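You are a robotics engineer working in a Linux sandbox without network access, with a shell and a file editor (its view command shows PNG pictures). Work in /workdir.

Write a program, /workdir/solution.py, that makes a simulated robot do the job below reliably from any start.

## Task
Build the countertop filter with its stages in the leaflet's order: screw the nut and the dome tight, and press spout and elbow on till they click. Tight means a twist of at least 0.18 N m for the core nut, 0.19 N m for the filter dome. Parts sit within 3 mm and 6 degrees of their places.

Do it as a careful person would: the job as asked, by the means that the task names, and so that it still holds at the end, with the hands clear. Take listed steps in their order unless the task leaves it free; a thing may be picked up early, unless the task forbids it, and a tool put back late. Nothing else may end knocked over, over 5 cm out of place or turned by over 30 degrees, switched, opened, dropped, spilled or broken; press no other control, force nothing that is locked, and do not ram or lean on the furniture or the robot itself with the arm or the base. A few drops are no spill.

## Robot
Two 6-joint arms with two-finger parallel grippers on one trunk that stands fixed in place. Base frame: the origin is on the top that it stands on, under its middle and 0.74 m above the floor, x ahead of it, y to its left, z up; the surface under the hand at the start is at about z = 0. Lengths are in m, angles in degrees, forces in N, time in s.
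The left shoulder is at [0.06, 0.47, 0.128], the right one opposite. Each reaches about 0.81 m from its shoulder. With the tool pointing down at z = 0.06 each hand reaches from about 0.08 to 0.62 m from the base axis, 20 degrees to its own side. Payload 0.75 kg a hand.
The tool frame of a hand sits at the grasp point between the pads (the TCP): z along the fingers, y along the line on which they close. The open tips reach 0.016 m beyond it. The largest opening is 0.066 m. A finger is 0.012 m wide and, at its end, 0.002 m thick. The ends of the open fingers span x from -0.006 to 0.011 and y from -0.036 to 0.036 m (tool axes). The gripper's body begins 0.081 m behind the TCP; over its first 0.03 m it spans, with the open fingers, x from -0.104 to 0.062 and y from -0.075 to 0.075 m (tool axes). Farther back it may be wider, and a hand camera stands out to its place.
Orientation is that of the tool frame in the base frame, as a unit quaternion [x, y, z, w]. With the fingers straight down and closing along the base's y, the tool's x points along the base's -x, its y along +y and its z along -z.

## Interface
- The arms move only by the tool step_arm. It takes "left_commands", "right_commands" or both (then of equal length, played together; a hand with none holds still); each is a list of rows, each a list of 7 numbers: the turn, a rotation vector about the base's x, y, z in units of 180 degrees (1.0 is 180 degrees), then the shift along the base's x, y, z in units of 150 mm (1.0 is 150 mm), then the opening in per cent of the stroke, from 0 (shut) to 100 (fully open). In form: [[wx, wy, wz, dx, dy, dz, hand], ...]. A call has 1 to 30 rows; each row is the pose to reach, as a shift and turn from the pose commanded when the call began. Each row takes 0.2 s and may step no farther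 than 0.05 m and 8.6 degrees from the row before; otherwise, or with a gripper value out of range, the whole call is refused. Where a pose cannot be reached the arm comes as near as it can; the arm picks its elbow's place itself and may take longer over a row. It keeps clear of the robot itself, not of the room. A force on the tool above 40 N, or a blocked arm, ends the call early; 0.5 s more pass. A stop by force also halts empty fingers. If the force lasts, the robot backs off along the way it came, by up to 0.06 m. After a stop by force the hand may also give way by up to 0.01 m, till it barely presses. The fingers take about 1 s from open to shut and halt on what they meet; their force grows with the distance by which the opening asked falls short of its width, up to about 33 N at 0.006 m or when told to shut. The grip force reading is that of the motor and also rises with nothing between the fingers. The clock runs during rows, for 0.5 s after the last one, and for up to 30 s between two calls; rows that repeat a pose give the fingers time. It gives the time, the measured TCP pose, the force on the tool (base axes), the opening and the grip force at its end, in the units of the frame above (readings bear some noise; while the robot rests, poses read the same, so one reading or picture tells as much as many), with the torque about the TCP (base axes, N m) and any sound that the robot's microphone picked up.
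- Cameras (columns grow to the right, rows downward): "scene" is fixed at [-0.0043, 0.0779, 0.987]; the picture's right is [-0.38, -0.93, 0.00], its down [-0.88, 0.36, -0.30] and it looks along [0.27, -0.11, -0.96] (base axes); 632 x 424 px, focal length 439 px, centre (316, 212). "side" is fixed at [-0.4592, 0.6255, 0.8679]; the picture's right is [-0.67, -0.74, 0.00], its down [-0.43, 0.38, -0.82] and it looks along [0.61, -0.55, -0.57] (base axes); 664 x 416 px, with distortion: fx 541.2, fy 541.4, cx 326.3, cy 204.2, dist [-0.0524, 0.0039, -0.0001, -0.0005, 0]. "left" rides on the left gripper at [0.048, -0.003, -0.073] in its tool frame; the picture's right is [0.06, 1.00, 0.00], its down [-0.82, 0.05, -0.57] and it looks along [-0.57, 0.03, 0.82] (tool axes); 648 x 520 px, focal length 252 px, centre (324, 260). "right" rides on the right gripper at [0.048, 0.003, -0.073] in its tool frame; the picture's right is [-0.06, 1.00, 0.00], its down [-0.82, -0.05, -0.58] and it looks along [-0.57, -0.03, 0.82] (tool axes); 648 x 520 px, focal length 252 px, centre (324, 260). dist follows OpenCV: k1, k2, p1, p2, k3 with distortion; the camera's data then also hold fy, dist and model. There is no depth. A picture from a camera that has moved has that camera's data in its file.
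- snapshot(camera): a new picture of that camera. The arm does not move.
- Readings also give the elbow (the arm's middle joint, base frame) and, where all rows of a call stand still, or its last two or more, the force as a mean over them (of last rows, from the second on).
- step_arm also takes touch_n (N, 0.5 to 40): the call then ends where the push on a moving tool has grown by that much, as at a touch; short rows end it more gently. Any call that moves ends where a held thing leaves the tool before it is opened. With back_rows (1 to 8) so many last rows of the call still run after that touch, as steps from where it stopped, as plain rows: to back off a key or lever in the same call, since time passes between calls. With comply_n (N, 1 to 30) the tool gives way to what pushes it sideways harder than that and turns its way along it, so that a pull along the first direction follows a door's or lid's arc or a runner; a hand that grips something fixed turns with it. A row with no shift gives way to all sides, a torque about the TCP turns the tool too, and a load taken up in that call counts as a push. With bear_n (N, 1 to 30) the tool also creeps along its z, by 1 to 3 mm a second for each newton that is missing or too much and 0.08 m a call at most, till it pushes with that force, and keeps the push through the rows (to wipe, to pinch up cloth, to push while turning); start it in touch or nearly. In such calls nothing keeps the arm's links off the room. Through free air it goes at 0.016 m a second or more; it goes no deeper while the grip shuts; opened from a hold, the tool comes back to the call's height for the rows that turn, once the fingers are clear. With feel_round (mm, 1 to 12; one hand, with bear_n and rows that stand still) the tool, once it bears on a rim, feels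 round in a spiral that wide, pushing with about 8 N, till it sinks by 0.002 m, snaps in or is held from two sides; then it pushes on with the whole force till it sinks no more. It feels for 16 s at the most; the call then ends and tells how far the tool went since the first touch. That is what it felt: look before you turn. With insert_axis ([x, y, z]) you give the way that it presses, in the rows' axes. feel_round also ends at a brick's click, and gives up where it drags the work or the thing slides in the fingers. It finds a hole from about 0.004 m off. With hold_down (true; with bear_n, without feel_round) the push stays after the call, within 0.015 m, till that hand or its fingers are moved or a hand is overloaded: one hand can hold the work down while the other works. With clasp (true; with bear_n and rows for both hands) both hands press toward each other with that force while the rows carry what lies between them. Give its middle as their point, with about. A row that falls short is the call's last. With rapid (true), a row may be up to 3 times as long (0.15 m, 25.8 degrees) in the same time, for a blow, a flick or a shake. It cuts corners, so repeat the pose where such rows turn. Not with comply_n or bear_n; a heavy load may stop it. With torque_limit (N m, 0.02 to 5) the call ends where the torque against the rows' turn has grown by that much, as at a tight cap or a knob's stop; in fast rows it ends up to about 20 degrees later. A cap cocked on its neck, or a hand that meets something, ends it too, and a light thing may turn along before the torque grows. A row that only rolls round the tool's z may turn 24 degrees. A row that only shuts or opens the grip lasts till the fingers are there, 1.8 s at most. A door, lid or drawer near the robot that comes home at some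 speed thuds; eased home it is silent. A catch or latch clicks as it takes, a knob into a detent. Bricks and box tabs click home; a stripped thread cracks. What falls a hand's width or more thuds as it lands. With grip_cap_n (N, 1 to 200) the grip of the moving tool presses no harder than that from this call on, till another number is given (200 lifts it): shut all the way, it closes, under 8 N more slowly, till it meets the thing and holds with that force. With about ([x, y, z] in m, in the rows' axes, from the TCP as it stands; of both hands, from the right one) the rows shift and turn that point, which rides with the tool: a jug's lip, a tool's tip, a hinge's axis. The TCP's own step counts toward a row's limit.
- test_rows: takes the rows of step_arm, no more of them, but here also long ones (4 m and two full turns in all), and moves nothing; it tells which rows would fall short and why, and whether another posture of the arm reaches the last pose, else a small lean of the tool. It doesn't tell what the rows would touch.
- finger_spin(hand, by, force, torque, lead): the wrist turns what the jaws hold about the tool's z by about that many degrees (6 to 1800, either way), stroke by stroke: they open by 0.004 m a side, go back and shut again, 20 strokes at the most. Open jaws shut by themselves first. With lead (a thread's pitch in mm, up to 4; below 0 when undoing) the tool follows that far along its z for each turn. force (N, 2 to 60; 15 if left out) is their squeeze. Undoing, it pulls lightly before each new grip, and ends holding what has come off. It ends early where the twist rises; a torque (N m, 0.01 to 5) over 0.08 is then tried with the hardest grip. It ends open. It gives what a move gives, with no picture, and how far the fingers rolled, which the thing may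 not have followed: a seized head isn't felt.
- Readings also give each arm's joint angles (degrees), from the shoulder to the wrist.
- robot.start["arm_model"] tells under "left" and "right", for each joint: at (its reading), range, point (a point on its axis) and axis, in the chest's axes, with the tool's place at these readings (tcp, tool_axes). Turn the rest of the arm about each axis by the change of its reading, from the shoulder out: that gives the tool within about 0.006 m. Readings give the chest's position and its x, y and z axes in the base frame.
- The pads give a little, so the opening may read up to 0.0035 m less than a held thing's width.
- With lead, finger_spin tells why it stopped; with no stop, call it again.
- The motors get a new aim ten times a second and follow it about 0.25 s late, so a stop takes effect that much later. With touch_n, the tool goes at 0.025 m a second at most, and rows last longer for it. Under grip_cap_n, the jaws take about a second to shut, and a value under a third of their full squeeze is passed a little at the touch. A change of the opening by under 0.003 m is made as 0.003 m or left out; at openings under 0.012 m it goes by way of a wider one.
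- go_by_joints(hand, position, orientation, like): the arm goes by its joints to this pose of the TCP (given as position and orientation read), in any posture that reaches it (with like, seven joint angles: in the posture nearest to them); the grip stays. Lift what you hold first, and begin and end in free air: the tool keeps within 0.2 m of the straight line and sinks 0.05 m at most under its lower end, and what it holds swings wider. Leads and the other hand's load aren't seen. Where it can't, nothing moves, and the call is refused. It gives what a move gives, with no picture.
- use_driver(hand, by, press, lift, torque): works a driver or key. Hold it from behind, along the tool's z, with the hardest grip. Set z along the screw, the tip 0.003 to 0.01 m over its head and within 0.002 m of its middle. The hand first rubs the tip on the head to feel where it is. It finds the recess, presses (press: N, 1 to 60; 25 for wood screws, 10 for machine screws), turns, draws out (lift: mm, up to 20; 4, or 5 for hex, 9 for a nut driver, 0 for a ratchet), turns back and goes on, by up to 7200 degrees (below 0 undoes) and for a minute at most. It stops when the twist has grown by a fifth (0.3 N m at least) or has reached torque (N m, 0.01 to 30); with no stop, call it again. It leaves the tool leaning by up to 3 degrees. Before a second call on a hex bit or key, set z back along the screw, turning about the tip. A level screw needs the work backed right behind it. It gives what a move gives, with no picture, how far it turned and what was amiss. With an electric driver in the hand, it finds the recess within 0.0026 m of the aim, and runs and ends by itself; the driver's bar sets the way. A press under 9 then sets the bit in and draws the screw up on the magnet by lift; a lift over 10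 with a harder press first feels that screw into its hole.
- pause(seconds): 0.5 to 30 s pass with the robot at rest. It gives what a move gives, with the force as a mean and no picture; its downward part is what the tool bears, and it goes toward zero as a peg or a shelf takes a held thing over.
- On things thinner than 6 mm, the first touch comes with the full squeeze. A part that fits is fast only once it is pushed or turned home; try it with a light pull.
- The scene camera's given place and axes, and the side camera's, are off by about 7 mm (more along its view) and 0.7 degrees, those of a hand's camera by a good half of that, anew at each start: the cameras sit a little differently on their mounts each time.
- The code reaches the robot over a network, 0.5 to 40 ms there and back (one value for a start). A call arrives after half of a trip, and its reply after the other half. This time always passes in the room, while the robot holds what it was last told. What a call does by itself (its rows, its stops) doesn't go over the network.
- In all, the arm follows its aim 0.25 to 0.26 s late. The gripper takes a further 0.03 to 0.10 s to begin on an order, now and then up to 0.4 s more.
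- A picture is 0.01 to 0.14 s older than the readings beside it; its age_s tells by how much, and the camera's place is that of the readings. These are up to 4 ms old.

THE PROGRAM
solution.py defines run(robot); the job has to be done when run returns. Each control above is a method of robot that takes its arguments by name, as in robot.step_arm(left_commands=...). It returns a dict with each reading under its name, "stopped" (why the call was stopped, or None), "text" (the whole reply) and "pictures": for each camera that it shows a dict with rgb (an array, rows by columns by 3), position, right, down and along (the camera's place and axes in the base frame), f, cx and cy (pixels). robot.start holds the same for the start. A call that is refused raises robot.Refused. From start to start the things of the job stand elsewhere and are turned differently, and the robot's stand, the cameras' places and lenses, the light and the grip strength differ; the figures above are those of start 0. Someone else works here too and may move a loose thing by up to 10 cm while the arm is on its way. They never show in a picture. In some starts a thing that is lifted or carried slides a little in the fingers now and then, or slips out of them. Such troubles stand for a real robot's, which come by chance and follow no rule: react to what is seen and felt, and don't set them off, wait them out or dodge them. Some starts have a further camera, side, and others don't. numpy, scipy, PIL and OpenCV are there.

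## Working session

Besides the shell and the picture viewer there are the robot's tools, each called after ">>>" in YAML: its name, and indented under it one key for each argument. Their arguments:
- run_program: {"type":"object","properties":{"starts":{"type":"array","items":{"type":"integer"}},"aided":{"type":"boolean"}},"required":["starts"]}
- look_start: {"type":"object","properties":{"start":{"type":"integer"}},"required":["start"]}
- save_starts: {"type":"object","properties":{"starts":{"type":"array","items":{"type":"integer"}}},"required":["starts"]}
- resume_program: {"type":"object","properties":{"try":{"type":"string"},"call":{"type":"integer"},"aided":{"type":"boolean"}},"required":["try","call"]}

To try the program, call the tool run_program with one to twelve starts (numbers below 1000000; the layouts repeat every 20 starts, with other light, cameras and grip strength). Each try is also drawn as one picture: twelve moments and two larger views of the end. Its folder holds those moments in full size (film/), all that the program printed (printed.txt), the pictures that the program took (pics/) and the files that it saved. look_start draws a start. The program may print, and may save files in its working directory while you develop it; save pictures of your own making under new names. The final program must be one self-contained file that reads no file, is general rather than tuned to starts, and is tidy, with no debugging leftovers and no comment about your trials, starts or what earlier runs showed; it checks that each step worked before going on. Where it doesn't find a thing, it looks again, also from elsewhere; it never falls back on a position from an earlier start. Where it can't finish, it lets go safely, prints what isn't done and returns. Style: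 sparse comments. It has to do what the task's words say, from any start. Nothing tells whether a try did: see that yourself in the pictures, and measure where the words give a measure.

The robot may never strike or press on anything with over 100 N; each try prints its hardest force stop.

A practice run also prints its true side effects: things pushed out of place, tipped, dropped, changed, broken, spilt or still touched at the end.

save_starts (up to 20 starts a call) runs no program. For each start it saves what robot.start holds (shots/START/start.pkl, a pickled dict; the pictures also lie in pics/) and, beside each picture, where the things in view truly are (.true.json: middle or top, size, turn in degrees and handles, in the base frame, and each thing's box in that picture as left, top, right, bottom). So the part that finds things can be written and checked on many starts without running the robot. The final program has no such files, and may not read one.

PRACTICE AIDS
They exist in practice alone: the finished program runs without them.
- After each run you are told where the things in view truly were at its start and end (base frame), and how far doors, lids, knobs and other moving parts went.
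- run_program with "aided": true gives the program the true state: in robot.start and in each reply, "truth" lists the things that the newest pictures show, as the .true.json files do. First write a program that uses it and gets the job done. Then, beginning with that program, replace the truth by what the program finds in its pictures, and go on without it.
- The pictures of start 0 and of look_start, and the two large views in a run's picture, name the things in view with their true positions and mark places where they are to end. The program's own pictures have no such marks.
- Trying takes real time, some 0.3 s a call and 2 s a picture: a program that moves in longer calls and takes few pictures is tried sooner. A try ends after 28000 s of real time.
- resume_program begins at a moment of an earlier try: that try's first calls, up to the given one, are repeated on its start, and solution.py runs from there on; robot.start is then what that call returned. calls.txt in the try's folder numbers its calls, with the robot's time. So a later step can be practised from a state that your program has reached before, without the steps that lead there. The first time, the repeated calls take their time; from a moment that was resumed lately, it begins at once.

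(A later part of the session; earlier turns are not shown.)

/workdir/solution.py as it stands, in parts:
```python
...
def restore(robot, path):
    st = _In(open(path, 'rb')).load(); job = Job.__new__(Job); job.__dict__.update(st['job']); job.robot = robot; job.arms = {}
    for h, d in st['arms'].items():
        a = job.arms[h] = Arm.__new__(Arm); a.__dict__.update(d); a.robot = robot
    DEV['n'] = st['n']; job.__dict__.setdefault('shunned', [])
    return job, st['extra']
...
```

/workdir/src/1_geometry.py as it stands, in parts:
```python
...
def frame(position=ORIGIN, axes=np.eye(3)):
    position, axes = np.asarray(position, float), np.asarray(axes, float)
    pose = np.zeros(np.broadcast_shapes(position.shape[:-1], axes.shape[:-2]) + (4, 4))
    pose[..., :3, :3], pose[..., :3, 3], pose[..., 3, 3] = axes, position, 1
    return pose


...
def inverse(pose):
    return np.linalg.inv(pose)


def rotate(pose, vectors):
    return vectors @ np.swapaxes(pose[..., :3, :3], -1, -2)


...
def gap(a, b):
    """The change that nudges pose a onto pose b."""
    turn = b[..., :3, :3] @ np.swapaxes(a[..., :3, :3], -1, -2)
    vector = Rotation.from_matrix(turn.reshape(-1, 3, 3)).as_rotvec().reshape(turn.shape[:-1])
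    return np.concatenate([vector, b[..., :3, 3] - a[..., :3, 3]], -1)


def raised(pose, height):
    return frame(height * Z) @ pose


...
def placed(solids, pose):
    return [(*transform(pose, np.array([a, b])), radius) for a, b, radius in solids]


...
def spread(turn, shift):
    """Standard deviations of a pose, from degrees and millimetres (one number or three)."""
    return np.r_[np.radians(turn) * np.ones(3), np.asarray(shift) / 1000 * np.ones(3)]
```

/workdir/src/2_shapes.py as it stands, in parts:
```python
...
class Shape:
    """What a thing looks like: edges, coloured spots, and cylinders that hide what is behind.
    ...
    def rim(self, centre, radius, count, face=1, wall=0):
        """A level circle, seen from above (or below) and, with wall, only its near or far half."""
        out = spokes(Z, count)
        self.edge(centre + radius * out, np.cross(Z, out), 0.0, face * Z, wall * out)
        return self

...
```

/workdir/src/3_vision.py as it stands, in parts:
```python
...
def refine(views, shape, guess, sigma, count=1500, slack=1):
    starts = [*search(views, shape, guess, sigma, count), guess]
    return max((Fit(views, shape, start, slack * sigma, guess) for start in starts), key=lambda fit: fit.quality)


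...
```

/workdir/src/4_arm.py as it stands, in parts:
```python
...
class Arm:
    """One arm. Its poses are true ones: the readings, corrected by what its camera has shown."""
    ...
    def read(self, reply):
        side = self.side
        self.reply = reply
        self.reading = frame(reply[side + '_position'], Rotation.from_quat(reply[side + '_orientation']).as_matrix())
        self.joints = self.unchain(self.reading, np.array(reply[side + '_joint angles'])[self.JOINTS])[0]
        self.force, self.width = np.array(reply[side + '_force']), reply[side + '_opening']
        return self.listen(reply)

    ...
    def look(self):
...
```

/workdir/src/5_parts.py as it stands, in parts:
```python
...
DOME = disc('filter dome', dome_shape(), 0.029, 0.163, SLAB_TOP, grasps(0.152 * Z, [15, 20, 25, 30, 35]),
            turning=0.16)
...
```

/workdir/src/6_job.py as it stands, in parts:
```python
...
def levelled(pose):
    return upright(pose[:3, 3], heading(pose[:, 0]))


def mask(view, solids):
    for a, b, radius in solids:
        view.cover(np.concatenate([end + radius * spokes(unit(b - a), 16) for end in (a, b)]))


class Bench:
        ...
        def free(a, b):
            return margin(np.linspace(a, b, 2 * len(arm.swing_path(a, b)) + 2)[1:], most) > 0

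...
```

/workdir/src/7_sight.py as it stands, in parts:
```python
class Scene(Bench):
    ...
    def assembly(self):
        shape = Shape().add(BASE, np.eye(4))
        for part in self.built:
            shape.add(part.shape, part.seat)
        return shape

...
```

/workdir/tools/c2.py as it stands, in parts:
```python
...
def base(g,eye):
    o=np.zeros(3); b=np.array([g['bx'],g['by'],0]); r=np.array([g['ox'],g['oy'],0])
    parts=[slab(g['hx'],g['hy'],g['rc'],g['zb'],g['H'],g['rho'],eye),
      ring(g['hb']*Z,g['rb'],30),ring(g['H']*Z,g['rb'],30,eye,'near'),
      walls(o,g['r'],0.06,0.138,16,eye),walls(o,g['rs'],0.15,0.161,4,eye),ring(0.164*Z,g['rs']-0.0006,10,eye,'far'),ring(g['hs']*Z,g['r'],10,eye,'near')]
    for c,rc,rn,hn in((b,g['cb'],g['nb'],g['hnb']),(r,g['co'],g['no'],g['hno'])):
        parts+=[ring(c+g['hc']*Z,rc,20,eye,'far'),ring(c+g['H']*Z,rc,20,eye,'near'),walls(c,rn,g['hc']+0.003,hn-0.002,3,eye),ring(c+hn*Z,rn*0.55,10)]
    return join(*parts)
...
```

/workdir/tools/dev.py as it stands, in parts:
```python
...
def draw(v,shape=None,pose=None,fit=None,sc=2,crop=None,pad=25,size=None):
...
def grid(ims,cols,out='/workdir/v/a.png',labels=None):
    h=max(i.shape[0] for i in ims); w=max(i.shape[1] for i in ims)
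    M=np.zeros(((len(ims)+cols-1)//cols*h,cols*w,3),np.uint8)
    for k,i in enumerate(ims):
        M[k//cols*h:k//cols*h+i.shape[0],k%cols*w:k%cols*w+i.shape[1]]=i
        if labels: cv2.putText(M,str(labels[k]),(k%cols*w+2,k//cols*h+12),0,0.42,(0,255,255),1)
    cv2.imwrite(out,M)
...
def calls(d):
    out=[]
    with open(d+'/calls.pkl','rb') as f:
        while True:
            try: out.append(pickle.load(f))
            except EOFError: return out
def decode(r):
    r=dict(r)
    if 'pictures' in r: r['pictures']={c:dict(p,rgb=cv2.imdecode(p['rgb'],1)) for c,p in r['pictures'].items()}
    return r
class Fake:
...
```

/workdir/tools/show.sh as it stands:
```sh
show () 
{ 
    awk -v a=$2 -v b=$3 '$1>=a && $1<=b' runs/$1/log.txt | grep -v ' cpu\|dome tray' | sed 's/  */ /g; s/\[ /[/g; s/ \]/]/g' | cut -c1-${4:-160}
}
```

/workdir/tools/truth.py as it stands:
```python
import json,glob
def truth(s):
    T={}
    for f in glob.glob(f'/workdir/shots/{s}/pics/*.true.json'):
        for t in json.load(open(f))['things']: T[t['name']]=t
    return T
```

```bash
cd /workdir; . tools/show.sh; for s in 16 0 7 10 5 3 8; do grep 'calibrated right' runs/030_start$s/log.txt | tail -1 | sed 's/  */ /g' | cut -c1-110; done; show 030_start16 285 382 150 | grep ' grip \|turned\|TRUE core\|>>\|started\|====\|seated' | cut -c1-135 | tail -32; echo; show 030_start0 262 284 150 | grep -v 'lower\|settle' | cut -c1-130 | head -30
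```

```text
242 382.6 calibrated right [-0.01 -0.55 0.31 -0.35 1.6 1.03] [-0.94 0.75 2.68] [-0.27 3.58 0. ] 96.24 misfit [
241 392.0 calibrated right [-0.01 -0.21 -0.11 -1.35 0.79 0. ] [-0.97 0.16 1.88] [7.94 7.6 0. ] 131.08 misfit [
267 405.2 calibrated right [-0. -0.16 0.95 -3.96 -0.5 0.51] [-1.25 0.4 0.18] [10.15 19.33 0. ] -111.71 misfit 
 18 41.5 calibrated right [ 0.01 0.05 -0.06 -1.52 0.78 -1.63] [-0.57 0.66 -0.53] [ 5.08 13.03 0. ] 29.36 misfi
 18 41.8 calibrated right [-0.05 -0.25 0.38 2.41 -1.17 4.46] [-0.51 1.08 -0.88] [ 9.75 -7.07 0. ] 84.50 misfit
 18 37.6 calibrated right [ 0.02 0.23 -0.17 0.1 -0.97 3.27] [-0.39 0.17 -0.31] [-0.37 13.7 0. ] -36.16 misfit 
 18 41.5 calibrated right [-0. -0.1 0.19 -1.45 -0.2 -0.24] [-1.03 0.74 0.2 ] [2.6 4.44 0. ] 4.13 misfit [0.53 
320 499.8 TRUE core nut [0.375, -0.055, 0.161] yaw -180.00 tilt 0 [0.154, 0.168]
322 503.4 seated q 0.79 n 86 c 0.61 [369.77 -52.28 155.04] tilt [-1.69 -2.27] yaw -152.1 off [-0.33 -1.24 5.22] [-0.14 -3.32 111.38]
325 509.0 grip [370.24 -52.66 170.44] tilt [0.29 0.2] j5 -164.8 [-7.5 -10.4 -0.2] [0.16, -0.13, 0.01] w 27.8 push 0.0
326 515.3 turned [370. -51.95 169.52] tilt [0.44 0.34] j5 164.5 [-6.1 -9.4 -0.2] [0.26, 0.0, 0.09] w 26.2 push 0.0
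329 517.4 TRUE core nut [0.375, -0.055, 0.16] yaw -134.00 tilt 0 [0.153, 0.167]
331 521.0 seated q 0.83 n 86 c 0.56 [370.33 -52.38 154.32] tilt [-2.26 -1.32] yaw -152.3 off [0.01 -1.24 4.44] [-1.32 -2.78 111.4]
333 525.8 grip [369.04 -53.37 170.93] tilt [0.29 0.2] j5 -164.8 [-0.1 -0.2 0.6] [0.12, -0.03, -0.03] w 28.2 push 0.0
334 531.5 turned [368.96 -54.56 168.37] tilt [-0.13 -0.05] j5 164.4 [-6.7 -9.8 0.3] [0.06, -0.11, 0.12] w 26.2 push 0.0
337 533.6 TRUE core nut [0.375, -0.055, 0.159] yaw -89.00 tilt 0 [0.152, 0.166]
339 537.2 seated q 0.84 n 86 c 0.57 [370.06 -52.83 152.82] tilt [-2.46 -1.82] yaw -152.1 off [-0.31 -1.38 2.69] [-1.18 -3.4 111.39]
341 542.2 grip [369.44 -52.97 171.15] tilt [0.18 0.16] j5 -164.8 [-8.2 -10.2 0.5] [0.15, -0.13, -0.02] w 27.8 push 0.0
342 546.5 turned [369.98 -52.35 170.03] tilt [0.18 0.31] j5 164.2 [-3.8 -6.2 0.2] [0.04, 0.11, 0.14] w 26.2 push 0.0
345 548.6 TRUE core nut [0.375, -0.055, 0.158] yaw -45.00 tilt 0 [0.151, 0.165]
347 552.1 seated q 0.78 n 86 c 0.58 [369.63 -52.99 151.37] tilt [-1.86 -1.43] yaw -152.3 off [-0.39 -1.54 1.27] [-0.86 -2.62 111.4]
349 557.1 grip [369.94 -52.87 170.54] tilt [0.29 0.2] j5 -164.9 [-7. -10.1 0.] [0.21, -0.04, -0.01] w 28.2 push 0.0
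350 561.8 turned [369.78 -52.45 168.83] tilt [0.18 0.31] j5 164.3 [-5.2 -6. -1.2] [0.11, 0.1, 0.13] w 26.2 push 0.0
353 563.8 TRUE core nut [0.375, -0.055, 0.157] yaw 1.00 tilt 0 [0.15, 0.164]
355 567.4 seated q 0.85 n 86 c 0.60 [370.17 -52.57 150.98] tilt [-1.72 -0.97] yaw -152.4 off [-0.13 -1.36 0.99] [-1.03 -2.08 111.41]
358 573.1 grip [369.94 -52.47 170.28] tilt [0.11 0.02] j5 -164.7 [-1.3 -2. 0.6] [0.02, 0.13, 0.0] w 27.8 push 0.0
359 577.5 >> step_arm ['stopped in row 8 (right hand): the held thing left the tool; the commanded pose is now the measured one']
359 577.5 turned [368.33 -53.32 177.04] tilt [-0.28 0.34] j5 3.5 [5.4 7. 4.9] [0.14, -0.02, -0.1] w 11.8 push 0.0
362 579.9 TRUE core nut [0.372, -0.051, 0.157] yaw -83.00 tilt 0 [0.15, 0.164]
364 582.2 seated q 0.81 n 86 c 0.64 [367.29 -49.05 150.6] tilt [-1.7 -0.72] yaw -155.7 off [-0.3 -1.53 0.62] [-1.18 -1.83 111.41]
368 589.0 grip [366.38 -49.5 170.25] tilt [-0.24 -0.35] j5 -164.3 [7.8 11.2 6.] [-0.21, 0.13, 0.07] w 27.2 push 0.0
369 592.1 >> step_arm ['stopped in row 5 (right hand): the held thing left the tool; the commanded pose is now the measured one']
369 592.1 turned [374.94 -59.7 172.81] tilt [0.1 1.36] j5 -70.8 [-0.8 -2.8 -0.6] [0.08, -0.13, 0.01] w 7.4 push 0.0
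372 594.5 TRUE core nut [0.372, -0.051, 0.157] yaw -95.00 tilt 0 [0.15, 0.164]
374 596.1 seated q 0.86 n 86 c 0.67 [367.72 -48.73 151.06] tilt [-1.85 -0.81] yaw -155.4 off [0.16 -1.51 1.17] [-1.27 -2.02 111.41]
378 603.0 grip [367.06 -49.38 169.23] tilt [-0.31 -0.14] j5 -163.9 [2.2 2.2 3.3] [-0.09, 0.25, 0.03] w 28.2 push 0.0
379 606.2 >> step_arm ['stopped in row 5 (right hand): the held thing left the tool; the commanded pose is now the measured one']
379 606.2 turned [376.16 -59.11 170.49] tilt [3. -0.4] j5 -62.7 [3.1 2.9 3.6] [0.0, 0.0, 0.05] w 4.5 push 0.0
382 608.6 TRUE core nut [0.372, -0.051, 0.157] yaw -97.00 tilt 0 [0.15, 0.164]

266 430.0 base q 0.83 n 352 c 0.24 [249.82 -55.1 -0.67] tilt [0.02 -0.] yaw 131.1 moved [0.06 0. 0.08]
266 430.0 seated q 0.91 n 82 c 0.74 [249.55 -55.83 142.02] tilt [0.01 0.68] yaw 19.8 off [-0.27 -0.73 0.69] [-0.46 -0.65 -111.26]
266 430.0 ===== core nut
266 430.0 travel right [253.94 -272.44 188.92] margin 6.1 [34.65 74.94] 9
268 433.7 spot filter dome q 0.95 n 129 c 0.72 [380.02 -247.3 2.45] tilt [-0.02 0.17] yaw 0.0
268 433.7 spot inlet elbow q 0.93 n 116 c 0.72 [265.31 -377.95 1.31] tilt [-0.15 0.03] yaw -88.0
268 433.7 spot core nut q 1.00 n 72 c 0.91 [227.03 -303.76 3.67] tilt [0. 0.] yaw 0.0
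268 433.7 plan core nut (np.int64(0), np.int64(5)) 2.60
268 433.7 travel right [227.03 -303.76 45.17] margin 1.0 [74.25 17.64] 7
270 437.1 core nut q 0.00 n 85 c 0.03 [226.93 -303.47 3.75] tilt [-0. 0.01] yaw 0.0 moved [-0.1 0.29 0.08]
270 437.1 TROUBLE the core nut is not where it was
274 442.0 travel right [199.9 -459.9 288.1] margin 14.7 [39.69 50.1] 10
276 444.8 base [248.46 -55.91 0.] 131.86
276 444.8 filter dome [383. -247.] [0.52, 0.1, 0.09, 0.08]
276 444.8 inlet elbow [266. -364.] [0.26, 0.11, 0.08, 0.04]
276 444.8 core nut [320. -277.] [0.62]
276 444.8 ===== core nut
276 444.8 travel right [325.28 -269.61 193.39] margin 8.2 [52.64 33.21] 11
278 452.9 spot filter dome q 0.97 n 150 c 0.70 [379.9 -246.85 2.32] tilt [-0.03 0.27] yaw 0.0
278 452.9 spot inlet elbow q 0.72 n 43 c 0.76 [265.02 -376.58 3.66] tilt [-0.07 0.06] yaw 14.9
278 452.9 spot core nut q 1.00 n 80 c 0.71 [316.76 -275.05 3.85] tilt [-0.03 -0.03] yaw -0.0
278 452.9 plan core nut (np.int64(0), np.int64(6)) 25.86
278 452.9 TROUBLE there is no room to grasp the core nut
280 455.8 travel right [199.9 -459.9 288.1] margin 6.3 [31.28 50.1] 11
282 458.8 base [247.86 -55.98 -0.] -170.72
282 458.8 filter dome [383. -247.] [0.52, 0.1, 0.1, 0.09]
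282 458.8 inlet elbow [266. -364.] [0.25, 0.11, 0.08, 0.05]
282 458.8 core nut [320. -277.] [0.61]
282 458.8 ===== core nut
282 458.8 travel right [325.28 -269.61 193.39] margin 8.2 [50.06 33.21] 11
```

```bash
cd /workdir; python3 -c "
import cv2,numpy as np
a=[cv2.imread('runs/%s.jpg'%n)[100:750,300:1000] for n in ('030_start8/fits/074_seated','030_start7/fits/471_seated')]
cv2.imwrite('v/a.png',np.hstack(a))"; . tools/show.sh; show 030_start7 456 475 150 | cut -c1-150
```

```text
457 681.7 base q 1.00 n 75 c 0.27 [237.1 -25.78 -0.5] tilt [0.06 -0.19] yaw -112.7 moved [-0.73 -0.67 0.2]
457 681.7 seated q 0.50 n 117 c 0.79 [237.25 -29.1 29.44] tilt [-0.12 0.57] yaw 32.7 off [0.15 -3.33 5.93] [-0.38 0.68 145.37]
463 688.0 settle 5 [0.51 -0.3 2.24] [0.34 -0.06 -0.47]
465 690.5 grip [237.59 -27.21 181.12] tilt [-0.07 -0.09] j5 -164.8 [0.5 0. 0.2] [0.26, 0.12, 0.1] w 56.4 push 0.0
466 694.9 turned [237.55 -30.19 179.14] tilt [0.6 -1.47] j5 164.6 [-2.2 -7.4 -3.] [-0.14, 0.04, 0.18] w 56.3 push 0.0
469 696.8 TRUE filter base [0.224, -0.043, 0.082] yaw -115.00 tilt 1 [0.0, 0.165]
469 696.8 TRUE filter dome [0.223, -0.043, 0.11] yaw -28.00 tilt 1 [0.028, 0.191]
471 700.4 base q 0.87 n 95 c 0.27 [245.76 -27.91 -0.38] tilt [0.07 -0.11] yaw -111.5 moved [8.66 -2.14 0.12]
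471 700.4 seated q 0.66 n 88 c 0.74 [246.9 -31.24 28.97] tilt [-0.4 0.66] yaw 33.8 off [1.14 -3.33 5.35] [-0.77 0.68 145.37]
473 703.0 settle 2 [0.14 -0.87 0.7] [-0.17 0.02 -0.35]
475 705.7 grip [246.06 -29.72 182.81] tilt [-0.04 0.02] j5 -165.3 [1.2 2.1 1.1] [0.08, -0.08, 0.01] w 56.8 push 0.0
```

View /workdir/v/a.png

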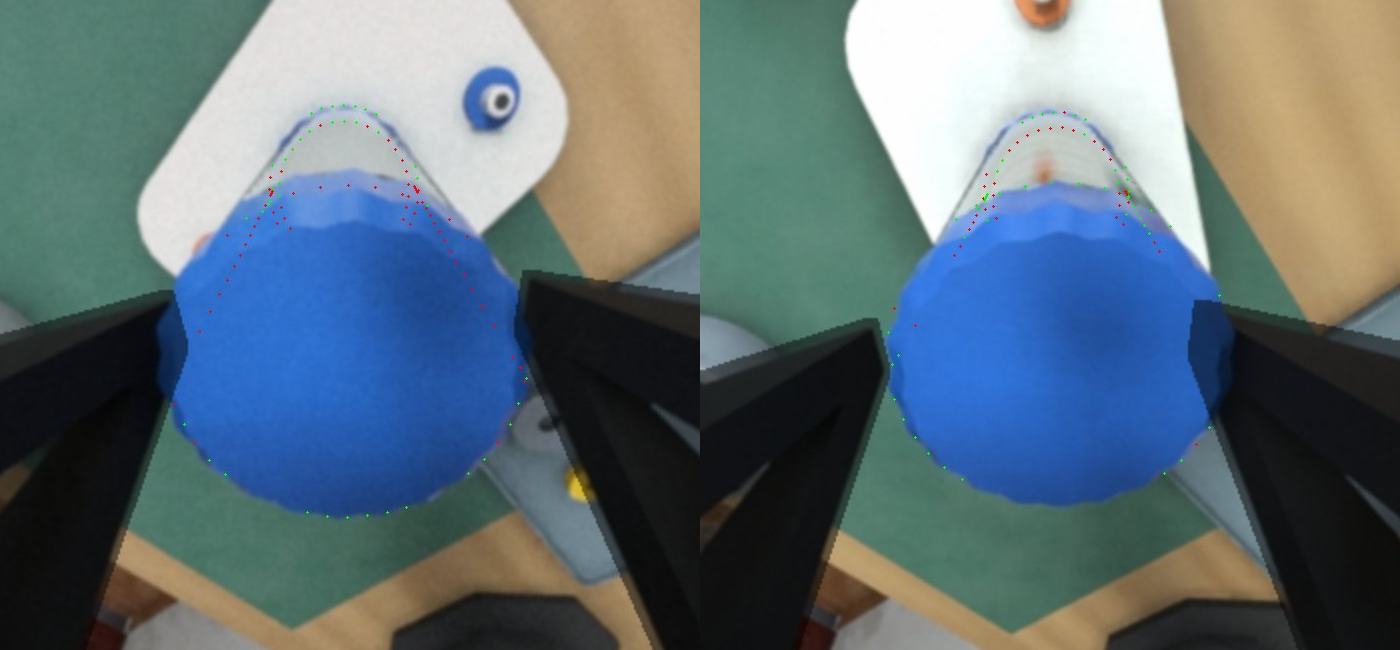

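```bash
cd /workdir; cat > tools/g2.py <<'EOF'
exec(open('/workdir/tools/dev.py').read())
def views(run,ids):
    d='/workdir/runs/'+run; ck=sorted(glob.glob(d+'/ck_*dome_above.pkl'))[0]; L=calls(d); job,_=restore(None,ck); a=job.arms['right']; out=[]
    for i in ids:
        j=i-1
        while 'right_opening' not in L[j][2]: j-=1
        a.read(L[j][2])
        class R:
            def snapshot(s,camera): return decode(L[i][2])
        a.robot=R(); v=a.look(); out.append((job,v,a.tool))
    return out
if __name__=='__main__':
  ims=[]
  for run,i,lev in (('030_start8',74,.0305),('030_start5',59,.0305),('030_start3',61,.0305),('030_start3',81,.026),('030_start7',457,.0305),('030_start5',69,.028)):
    job,v,tool=views(run,[i])[0]
    sh=job.assembly(); whole=v.free.copy(); mask(v,placed(DOME.bulk,job.base@DOME.seat))
    f=refine([v],sh,job.base,spread((.3,.3,3),(3,3,1)),4000); v.free=whole
    pose=f.pose@frame(lev*Z); print(run,i,f.quality,1000*f.pose[:3,3],np.degrees(f.pose[:2,2]))
    ims.append(draw(v,DOME.shape,pose,crop=(200,80,450,340),sc=2))
  grid(ims,3)
EOF
python3 tools/g2.py
```

```text
030_start8 74 1.0 [232.39 -60.78   0.19] [ 0.02 -0.03]
030_start5 59 1.0 [261.92 -73.43   0.42] [ 0.19 -0.2 ]
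030_start3 61 0.9711538461538461 [217.35  60.37   0.03] [ 0.07 -0.01]
030_start3 81 0.9789473684210527 [215.58  58.04  -0.2 ] [ 0.05 -0.02]
030_start7 457 1.0 [237.1  -25.79  -0.46] [ 0.06 -0.19]
030_start5 69 1.0 [262.08 -74.01   0.34] [ 0.15 -0.18]
```

View /workdir/v/a.png

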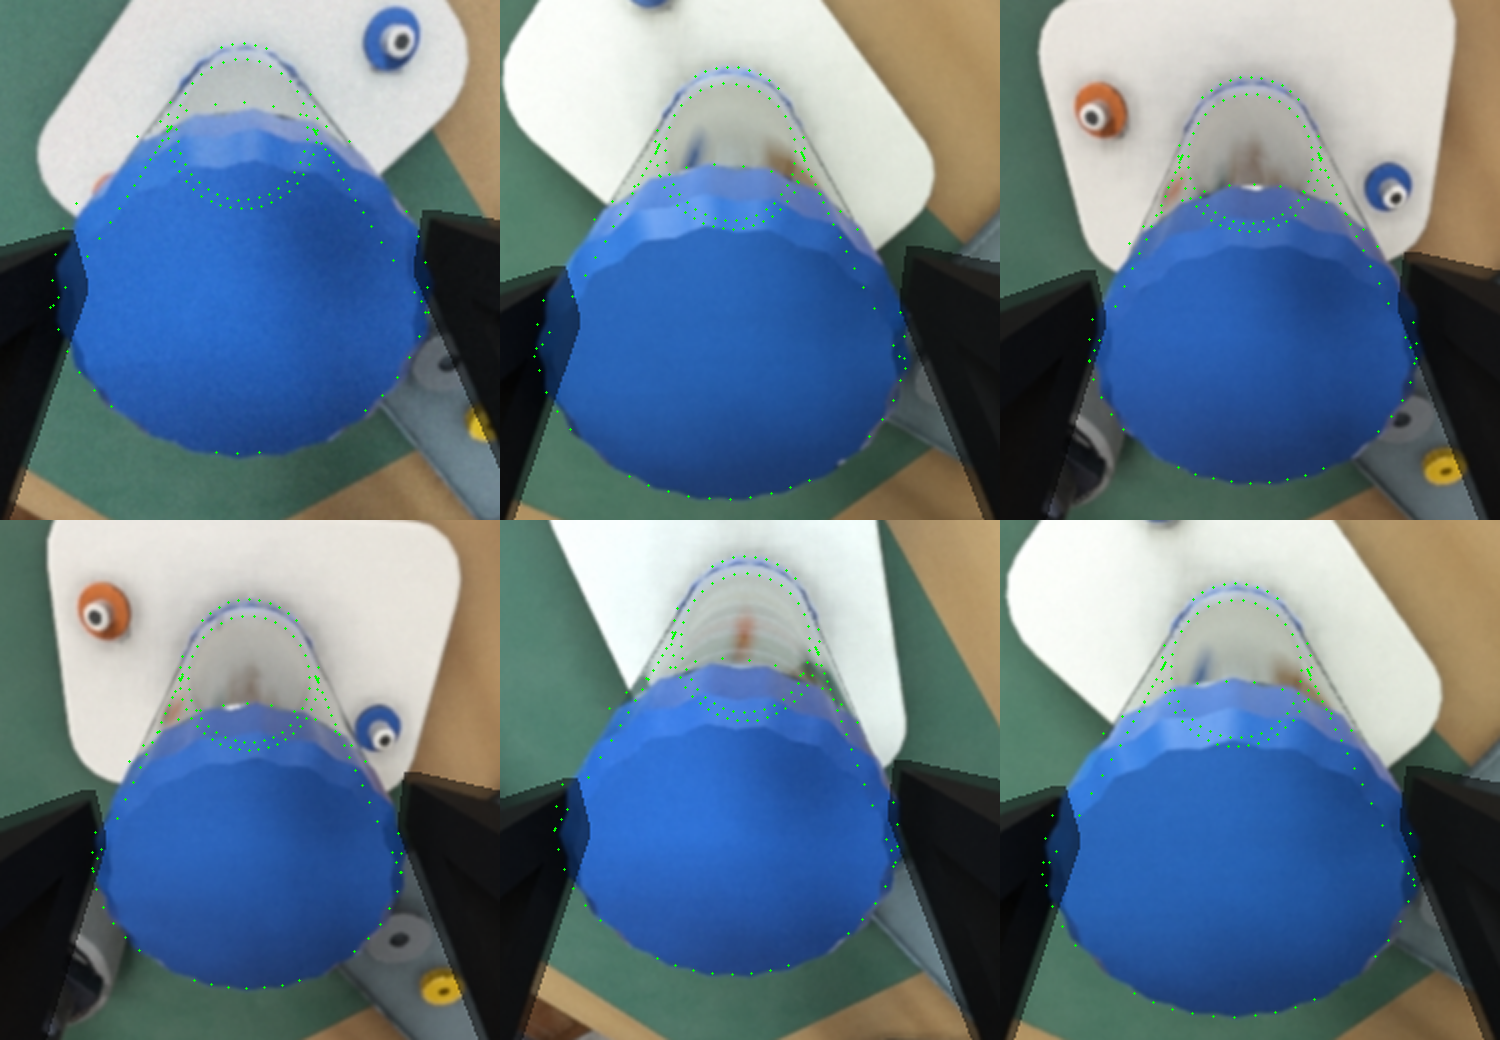

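```bash
cd /workdir; cat > tools/g3.py <<'EOF'
__name__='x'; exec(open('/workdir/tools/g2.py').read())
cases=(('030_start8',74,.0305),('030_start5',59,.0305),('030_start3',61,.0305),('030_start3',71,.0288),('030_start3',81,.026),('030_start7',457,.0305),('030_start5',69,.028),('029_start3',85,.0252),('029_start3',93,.0246),('029_start3',104,.0244),('029_start3',125,.0242))
V=[]
for run,i,lev in cases:
    job,v,tool=views(run,[i])[0]
    sh=job.assembly(); whole=v.free.copy(); mask(v,placed(DOME.bulk,job.base@DOME.seat))
    f=refine([v],sh,job.base,spread((.3,.3,4),(3,3,1)),4000); v.free=whole; V.append((v,levelled(f.pose)@frame(lev*Z),f.quality))
for r,top,low in ((.0283,.1592,.1448),(.0283,.1605,.1448),(.0286,.160,.1455),(.028,.161,.1455)):
    CAP=Shape(0.0004).rim(top*Z,r,48).rim(low*Z,r,48,wall=1); print(r,top,low)
    R=[]
    for v,pose,q in V:
        f=refine([v],CAP,raised(pose,0.002),spread(.02,(1.5,1.5,3))); R.append(np.r_[1000*gap(pose,f.pose)[3:],f.quality,1000*rotate(inverse(v.place@inverse(Arm(Fake(pickle.load(open('/workdir/shots/0/start.pkl','rb'))),'right').given_mount)),gap(pose,f.pose)[3:])[:2]])
    R=np.array(R); print(R.T.round(1))
EOF
python3 tools/g3.py; cat > tools/g4.py <<'EOF'
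exec(open('/workdir/tools/dev.py').read())
d='/workdir/runs/'+sys.argv[1]; ck=sorted(glob.glob(d+'/ck_*dome_above.pkl'))[0]; L=calls(d); job,_=restore(None,ck); a=job.arms['right']
for i in range(int(sys.argv[2]),int(sys.argv[3])):
    n,k,r=L[i]
    if n=='snapshot': print(i,'look'); continue
    a.read(r); c=np.array(k['right_commands'])[-1]
    print(i,'rows',len(k['right_commands']),'cmd',np.round(c[:3]*180,1),np.round(c[3:6]*150,1),'| off',np.round(1000*(a.tool[:3,3]-job.base[:3,3]),1),'tilt',np.degrees(a.tool[:2,2]).round(1),'q',a.joints.round(2),'w %.1f'%(1000*a.width))
EOF
python3 tools/g4.py 030_start8 65 82 | sed 's/  */ /g'
```

```text
0.0283 0.1592 0.1448
[[ 0.6  1.7  1.2  1.2  1.2  1.1  1.6  1.2  0.2  0.3  0.2]
 [-0.7 -0.4  0.4  0.1  0.4 -1.1 -0.3  0.3 -0.1 -0.2 -0. ]
 [ 1.6  2.1  2.   1.7  2.   1.5  1.5  2.   1.8  1.7  2. ]
 [ 0.9  1.   1.   1.   1.   0.9  1.   1.   1.   1.   1. ]
 [-0.2  0.9  1.   0.8  1.  -0.3  0.9  1.   0.1  0.1 -0. ]
 [ 0.9  1.5  0.7  0.9  0.8  1.5  1.4  0.7 -0.3 -0.3 -0.2]]
0.0283 0.1605 0.1448
[[ 0.5  1.5  1.   1.1  1.1  0.6  1.5  1.   0.4  0.3  0.3]
 [-0.9 -0.6  0.1 -0.1  0.1 -1.3 -0.5 -0.   0.1  0.   0.1]
 [ 0.1  0.7  0.5  0.4  0.5 -0.1  0.1  0.4  0.3  0.2  0.6]
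 [ 0.9  1.   1.   1.   0.9  1.   1.   1.   1.   1.   1. ]
 [-0.4  0.7  0.7  0.6  0.7 -0.6  0.7  0.6 -0.2 -0.2 -0.2]
 [ 1.   1.5  0.7  0.9  0.8  1.3  1.4  0.8 -0.3 -0.3 -0.2]]
0.0286 0.16 0.1455
[[ 0.3  1.3  0.9  0.9  0.9  0.7  1.2  0.8  0.4  0.5  0.4]
 [-0.9 -0.7 -0.  -0.1 -0.  -1.5 -0.6 -0.   0.4  0.2  0.4]
 [ 0.2  0.7  0.5  0.5  0.5 -0.   0.1  0.4  0.2  0.1  0.5]
 [ 0.9  1.   1.   1.   1.   0.9  1.   0.9  1.   1.   1. ]
 [-0.6  0.5  0.5  0.5  0.5 -0.7  0.5  0.5 -0.5 -0.4 -0.5]
 [ 0.8  1.5  0.7  0.8  0.7  1.5  1.3  0.7 -0.3 -0.3 -0.2]]
0.028 0.161 0.1455
[[ 0.8  1.9  1.4  1.5  1.4  1.   1.9  1.4  0.1  0.1  0.1]
 [-0.6 -0.3  0.5  0.4  0.6 -0.9 -0.2  0.3 -0.4 -0.4 -0.4]
 [ 0.3  0.8  0.8  0.7  0.8  0.1  0.3  0.6  0.6  0.6  0.8]
 [ 0.9  1.   0.9  1.   0.9  1.   1.   1.   1.   1.   1. ]
 [ 0.   1.1  1.2  1.2  1.3 -0.1  1.2  1.1  0.3  0.4  0.4]
 [ 1.   1.6  0.8  1.   0.8  1.4  1.4  0.9 -0.3 -0.3 -0.2]]
65 rows 2 cmd [0. 0. 0.] [0. 0. 0.] | off [ -0.5 0.1 191. ] tilt [ 6.7 19.3] q [66.57 2.15 96.99 3.18 60.17 -3.94] w 56.7
66 rows 1 cmd [0. 0. 0.] [0. 0. 0.] | off [ -0.3 0.7 191.4] tilt [ 6.8 19.5] q [66.57 2.16 96.94 3.2 60.04 -3.85] w 66.0
67 look
68 rows 6 cmd [-19.5 6.8 0.3] [-0. 1.5 -4.5] | off [ -0.1 -1.8 179.6] tilt [-0.3 -0.6] q [67.11 15.92 77.96 1.47 86.99 -2.25] w 66.0
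69 rows 2 cmd [ 0. -0. 0.] [0.3 2.8 4.1] | off [ 1.1 1.4 183.8] tilt [-0.3 -0.8] q [67.14 16.68 76.03 1.43 88.31 -2.19] w 66.0
70 rows 2 cmd [ 1.6 -0.7 0.8] [-1.2 -3. 6.8] | off [ 0.9 2.8 185. ] tilt [0.2 0.2] q [67.31 16.12 76.61 1.27 87.18 -2.85] w 66.0
71 rows 2 cmd [-0. 0. -0.] [-0.7 -1.7 -0.1] | off [ 0. 0.9 184.5] tilt [0.2 0.2] q [67.32 15.7 77.33 1.27 86.88 -2.84] w 66.0
72 rows 2 cmd [-0.3 0.2 -0.4] [ 2.5 0.8 -3.4] | off [ -0.1 0.8 184.4] tilt [0.2 0.2] q [67.33 15.67 77.39 1.27 86.85 -2.84] w 66.0
73 rows 8 cmd [ 1.4 -5.8 162.1] [-0. -0. -0.] | off [ 0.6 -2. 184.5] tilt [ 0.3 -0.1] q [ 67.32 15.75 77.25 1.12 87.01 -164.38] w 66.0
74 look
75 rows 2 cmd [ 0.4 -0.1 0.1] [-4.5 -1.7 3.3] | off [ -1.1 -3.4 186.6] tilt [0.5 0.3] q [ 67.48 15.04 77.88 1.07 86.68 -164.58] w 66.0
76 rows 2 cmd [-0.4 0.1 -0.1] [ 2.8 0.7 -3.3] | off [ -1.3 -3.3 186.2] tilt [0.5 0.3] q [ 67.51 15.05 77.94 1.07 86.61 -164.7 ] w 66.0
77 rows 1 cmd [0. 0. 0.] [0. 0. 0.] | off [ -1.8 -3.3 185.3] tilt [0.5 0.1] q [ 67.57 15.14 77.99 1.06 86.64 -164.64] w 57.0
78 rows 15 cmd [ -2.9 11.7 -329.4] [0. 0. 0.] | off [ -2.1 -4.5 183.3] tilt [ 0.2 -0.3] q [ 67.57 15.18 78.31 1.19 86.78 164.18] w 57.0
79 rows 2 cmd [0. 0. 0.] [0. 0. 0.] | off [ -2.2 -4.4 183.3] tilt [ 0.2 -0.3] q [ 67.59 15.19 78.3 1.19 86.78 164.44] w 57.0
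80 rows 1 cmd [0. 0. 0.] [0. 0. 0.] | off [ -1.8 -3.7 183.6] tilt [ 0.4 -0.1] q [ 67.64 15.13 78.33 1.04 86.5 164.75] w 66.0
81 look
```

```bash
cd /workdir; . tools/show.sh; show 030_start10 100 206 140 | grep -v 'settle' | awk '/===== spout$/{f=1} f' | grep -v '^[0-9 .]* base q' | head -75
```

```text
109 156.2 ===== spout
109 156.2 travel right [354.66 -379.88 277.84] margin 8.9 [33.95 118.24] 13
111 159.6 spot inlet elbow q 0.80 n 30 c 0.57 [270.11 -381.78 3.81] tilt [0.05 0.01] yaw -92.3
111 159.6 spot pressure plate q 0.98 n 56 c 0.80 [242.09 -239.86 12.56] tilt [0.02 -0.08] yaw 0.0
111 159.6 plan spout (np.int64(111),) 5.37
111 159.6 travel right [362.24 -372.2 165.68] margin 4.5 [123.84 29.53] 27
113 167.0 spout q 0.75 n 88 c 0.25 [388.6 -372.68 2.38] tilt [-1.38 -0.24] yaw -92.7 moved [-2.44 -0.34 -1.7]
120 174.8 lower 4.85 push -0.5 [1.35 0.78] [0.01 0.02 -0.1] [0.6 1.7 3.1] 31.10
121 176.1 lower 0.02 push 0.1 [-0.22 0.82] [-0.11 0.01 -0.14] [0.4 1. 2.5] 31.10
122 177.2 gripped 8.20 28.00
123 179.0 travel right [456.91 -69.52 172.72] margin 4.0 [48.77 15.28] 47
126 190.2 held q 0.70 n 61 c 1.00 [457.6 -62.62 160.8] tilt [-0.66 18.02] yaw 100.7 moved [1.83 0.55 -3.5] [-0.15 -3.01 -0.23]
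126 190.2 misplaced [27.17 53.54 3.19]
132 196.0 held q 0.74 n 58 c 1.00 [435.02 -62.94 161.55] tilt [-7.13 19.84] yaw 100.1 moved [0.15 0.09 1.25] [0.21 0.45 0.95]
132 196.0 misplaced [0.65 50.35 0.67]
132 196.0 ===== spout above
132 196.0 lower 18.89 push 0.3 [-0.61 0.48] [-0.45 -0.5 -0.97] [6.1 6.2 -1.6] 8.20
133 198.2 lower 11.41 push 0.3 [-1.04 -0.21] [-0.03 0.13 -0.2] [11.6 7.7 2.] 8.20
134 199.5 lower 6.52 push 1.8 [-0.1 -0.01] [0.07 0.13 0.35] [11.4 7.8 2.7] 8.20
135 200.8 lower 6.12 push 3.6 [0.97 -2.36] [-1.11 0.24 0.13] [6.6 3.9 11.5] 8.20
136 202.0 lower 6.17 push 7.9 [2.21 -2.65] [-0.53 0.13 -0.39] [-5.2 -4.2 6.] 8.20
143 208.7 lower 8.72 push 0.1 [-0.06 0.4] [0.07 0.01 0.01] [-8.2 -8.6 -3.3] 8.20
144 210.1 lower 6.14 push 3.9 [-0.7 -2.94] [-0.85 0.19 0.04] [6.1 4.7 10.8] 8.20
145 211.2 lower 6.24 push 8.1 [0.59 -2.03] [-0.67 -0.12 -0.02] [-4.6 -5. 8.5] 8.20
149 215.4 lower 9.91 push -0.2 [-0.39 -0.42] [0.1 -0.01 0.27] [13.2 9. 2.] 8.20
150 216.8 lower 5.99 push 0.9 [0.25 -1.35] [-0.39 0.46 -0.33] [11.4 7.6 3.5] 8.20
151 218.1 lower 5.72 push 3.3 [0.9 -3.58] [-1.13 0.43 0.] [-0.5 1.1 7.3] 8.20
152 219.2 lower 5.62 push 7.8 [1.19 -3.27] [-0.94 0.1 0.11] [-6.3 -4.2 7.9] 8.20
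156 223.2 lower 8.91 push 0.8 [-0.02 -0.07] [-0.04 0.13 -0.21] [-4.2 -3.9 -0.5] 8.20
157 224.5 lower 5.55 push 3.3 [-0.56 -2.31] [-0.8 0.49 -0.24] [6.6 5.3 9.2] 8.20
158 225.9 lower 5.54 push 6.4 [-0.36 -2.51] [-0.87 0.38 -0.09] [1.3 0.3 9.] 8.20
165 232.6 lower 10.10 push 0.3 [-1.31 -0.56] [-0.19 0.38 0.25] [0.8 1.3 3.8] 8.20
166 233.9 lower 5.76 push 2.1 [-1.55 -1.18] [-0.61 0.1 0.18] [5.8 4.9 9.1] 8.20
167 235.3 lower 5.67 push 3.2 [-0.14 -0.99] [-0.73 0.55 -0.08] [3.8 2.4 11.6] 8.20
168 236.2 lower 5.58 push 7.8 [-0.07 -1.49] [-0.48 0.38 -0.44] [-4.6 -5.5 11.] 8.20
168 236.2 TROUBLE the spout is held up above its seat
171 239.8 travel right [200. -460.1 288.] margin 15.8 [8.53 40.81] 22
173 245.0 base [369.57 -54.41 0.] 11.56
173 245.0 sediment stage [344. 143.] [0.4, 0.11, 0.11, 0.1]
173 245.0 alloy stage [251. 269.] [0.5, 0.08, 0.05, 0.03]
173 245.0 carbon stage [410. 206.] [0.39, 0.18, 0.18, 0.17]
173 245.0 mineral stage [251. 143.] [0.37, 0.13, 0.08, 0.08]
173 245.0 stone stage [341. 269.] [0.33, 0.06, 0.03, 0.0]
173 245.0 inlet elbow [272. -370.] [0.17, 0.07, 0.04]
173 245.0 core seal [290. 206.] [0.62, 0.22, 0.21, 0.13]
173 245.0 core nut [239. -310.] [0.59]
173 245.0 pressure plate [242. -244.] [0.35, 0.19, 0.18, 0.18]
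173 245.0 travel right [455.28 -68.77 175.32] margin 4.0 [41.7 15.28] 22
175 254.3 held q 0.65 n 54 c 1.00 [454.78 -64.43 156.2] tilt [-9.77 17.02] yaw 102.1 moved [2.41 0.3 -0.11] [-1.35 2.04 3.37]
175 254.3 misplaced [16.5 46.41 3.42]
179 258.1 held q 0.74 n 34 c 1.00 [430.69 -63.19 157.98] tilt [-4.66 19.31] yaw 93.4 moved [-1.06 0.08 -0.63] [-1.61 2.78 -0.98]
179 258.1 misplaced [7.72 48.41 3.39]
185 263.3 held q 0.68 n 31 c 1.00 [431.58 -58.27 156.9] tilt [-0.84 19.43] yaw 99.2 moved [-1.74 4.9 -1.97] [-3.64 0.18 1.46]
185 263.3 misplaced [2.09 46.68 3.19]
192 269.5 held q 0.76 n 37 c 1.00 [437.9 -68.22 158.48] tilt [4.84 18.11] yaw 96.1 moved [2.41 -0.77 -1.41] [-8.08 -3.85 -2.3]
192 269.5 misplaced [20.4 48.02 9.01]
195 272.4 held q 0.70 n 27 c 1.00 [430.5 -66.62 161.76] tilt [-3.91 29.39] yaw 97.9 moved [-0.89 0.24 1.68] [-3.66 -0.24 0.48]
195 272.4 misplaced [6.8 47.93 3.8]
195 272.4 ===== spout above
195 272.4 lower 17.07 push -1.0 [1.45 -1.02] [3.79 0.32 -0.34] [9.1 8.3 0.8] 8.20
196 274.4 lower 9.35 push 0.1 [0.74 0.87] [0.18 0.08 0.19] [9.8 7.4 -0.1] 8.20
197 275.8 lower 2.06 push 0.4 [-0.14 -0.3] [-0.28 0.07 -0.19] [0.9 0.2 2.5] 8.20
198 276.9 lower -0.62 push -0.3 [-1.12 0.61] [-0.03 0.13 -0.09] [0.5 0.4 3.2] 8.20
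199 276.9 TRUE filter base [0.364, -0.064, 0.082] yaw 11.00 tilt 0 [0.0, 0.164]
199 276.9 TRUE spout [0.428, -0.093, 0.107] yaw 2.00 tilt 13 [0.029, 0.185]
199 276.9 lower 9.38 push -0.3 [-1.12 0.61] [-0.03 0.13 -0.09] [0.5 0.4 3.2] 8.20
200 278.3 lower 4.72 push -0.4 [-0.45 1.58] [0.07 -0.12 0.4] [1.9 1.5 3.5] 8.20
201 279.7 lower 0.34 push 0.5 [1.08 -0.15] [0.05 -0.02 0.07] [-1.3 -0.9 1.9] 8.20
205 283.5 seated q 0.34 n 125 c 1.00 [434.23 -64.5 28.94] tilt [4.55 1.01] yaw 11.4 off [-0.14 -1.56 -0.79] [-0.98 4.56 0.75]
205 283.5 TROUBLE the spout is not to be seen on the base
```

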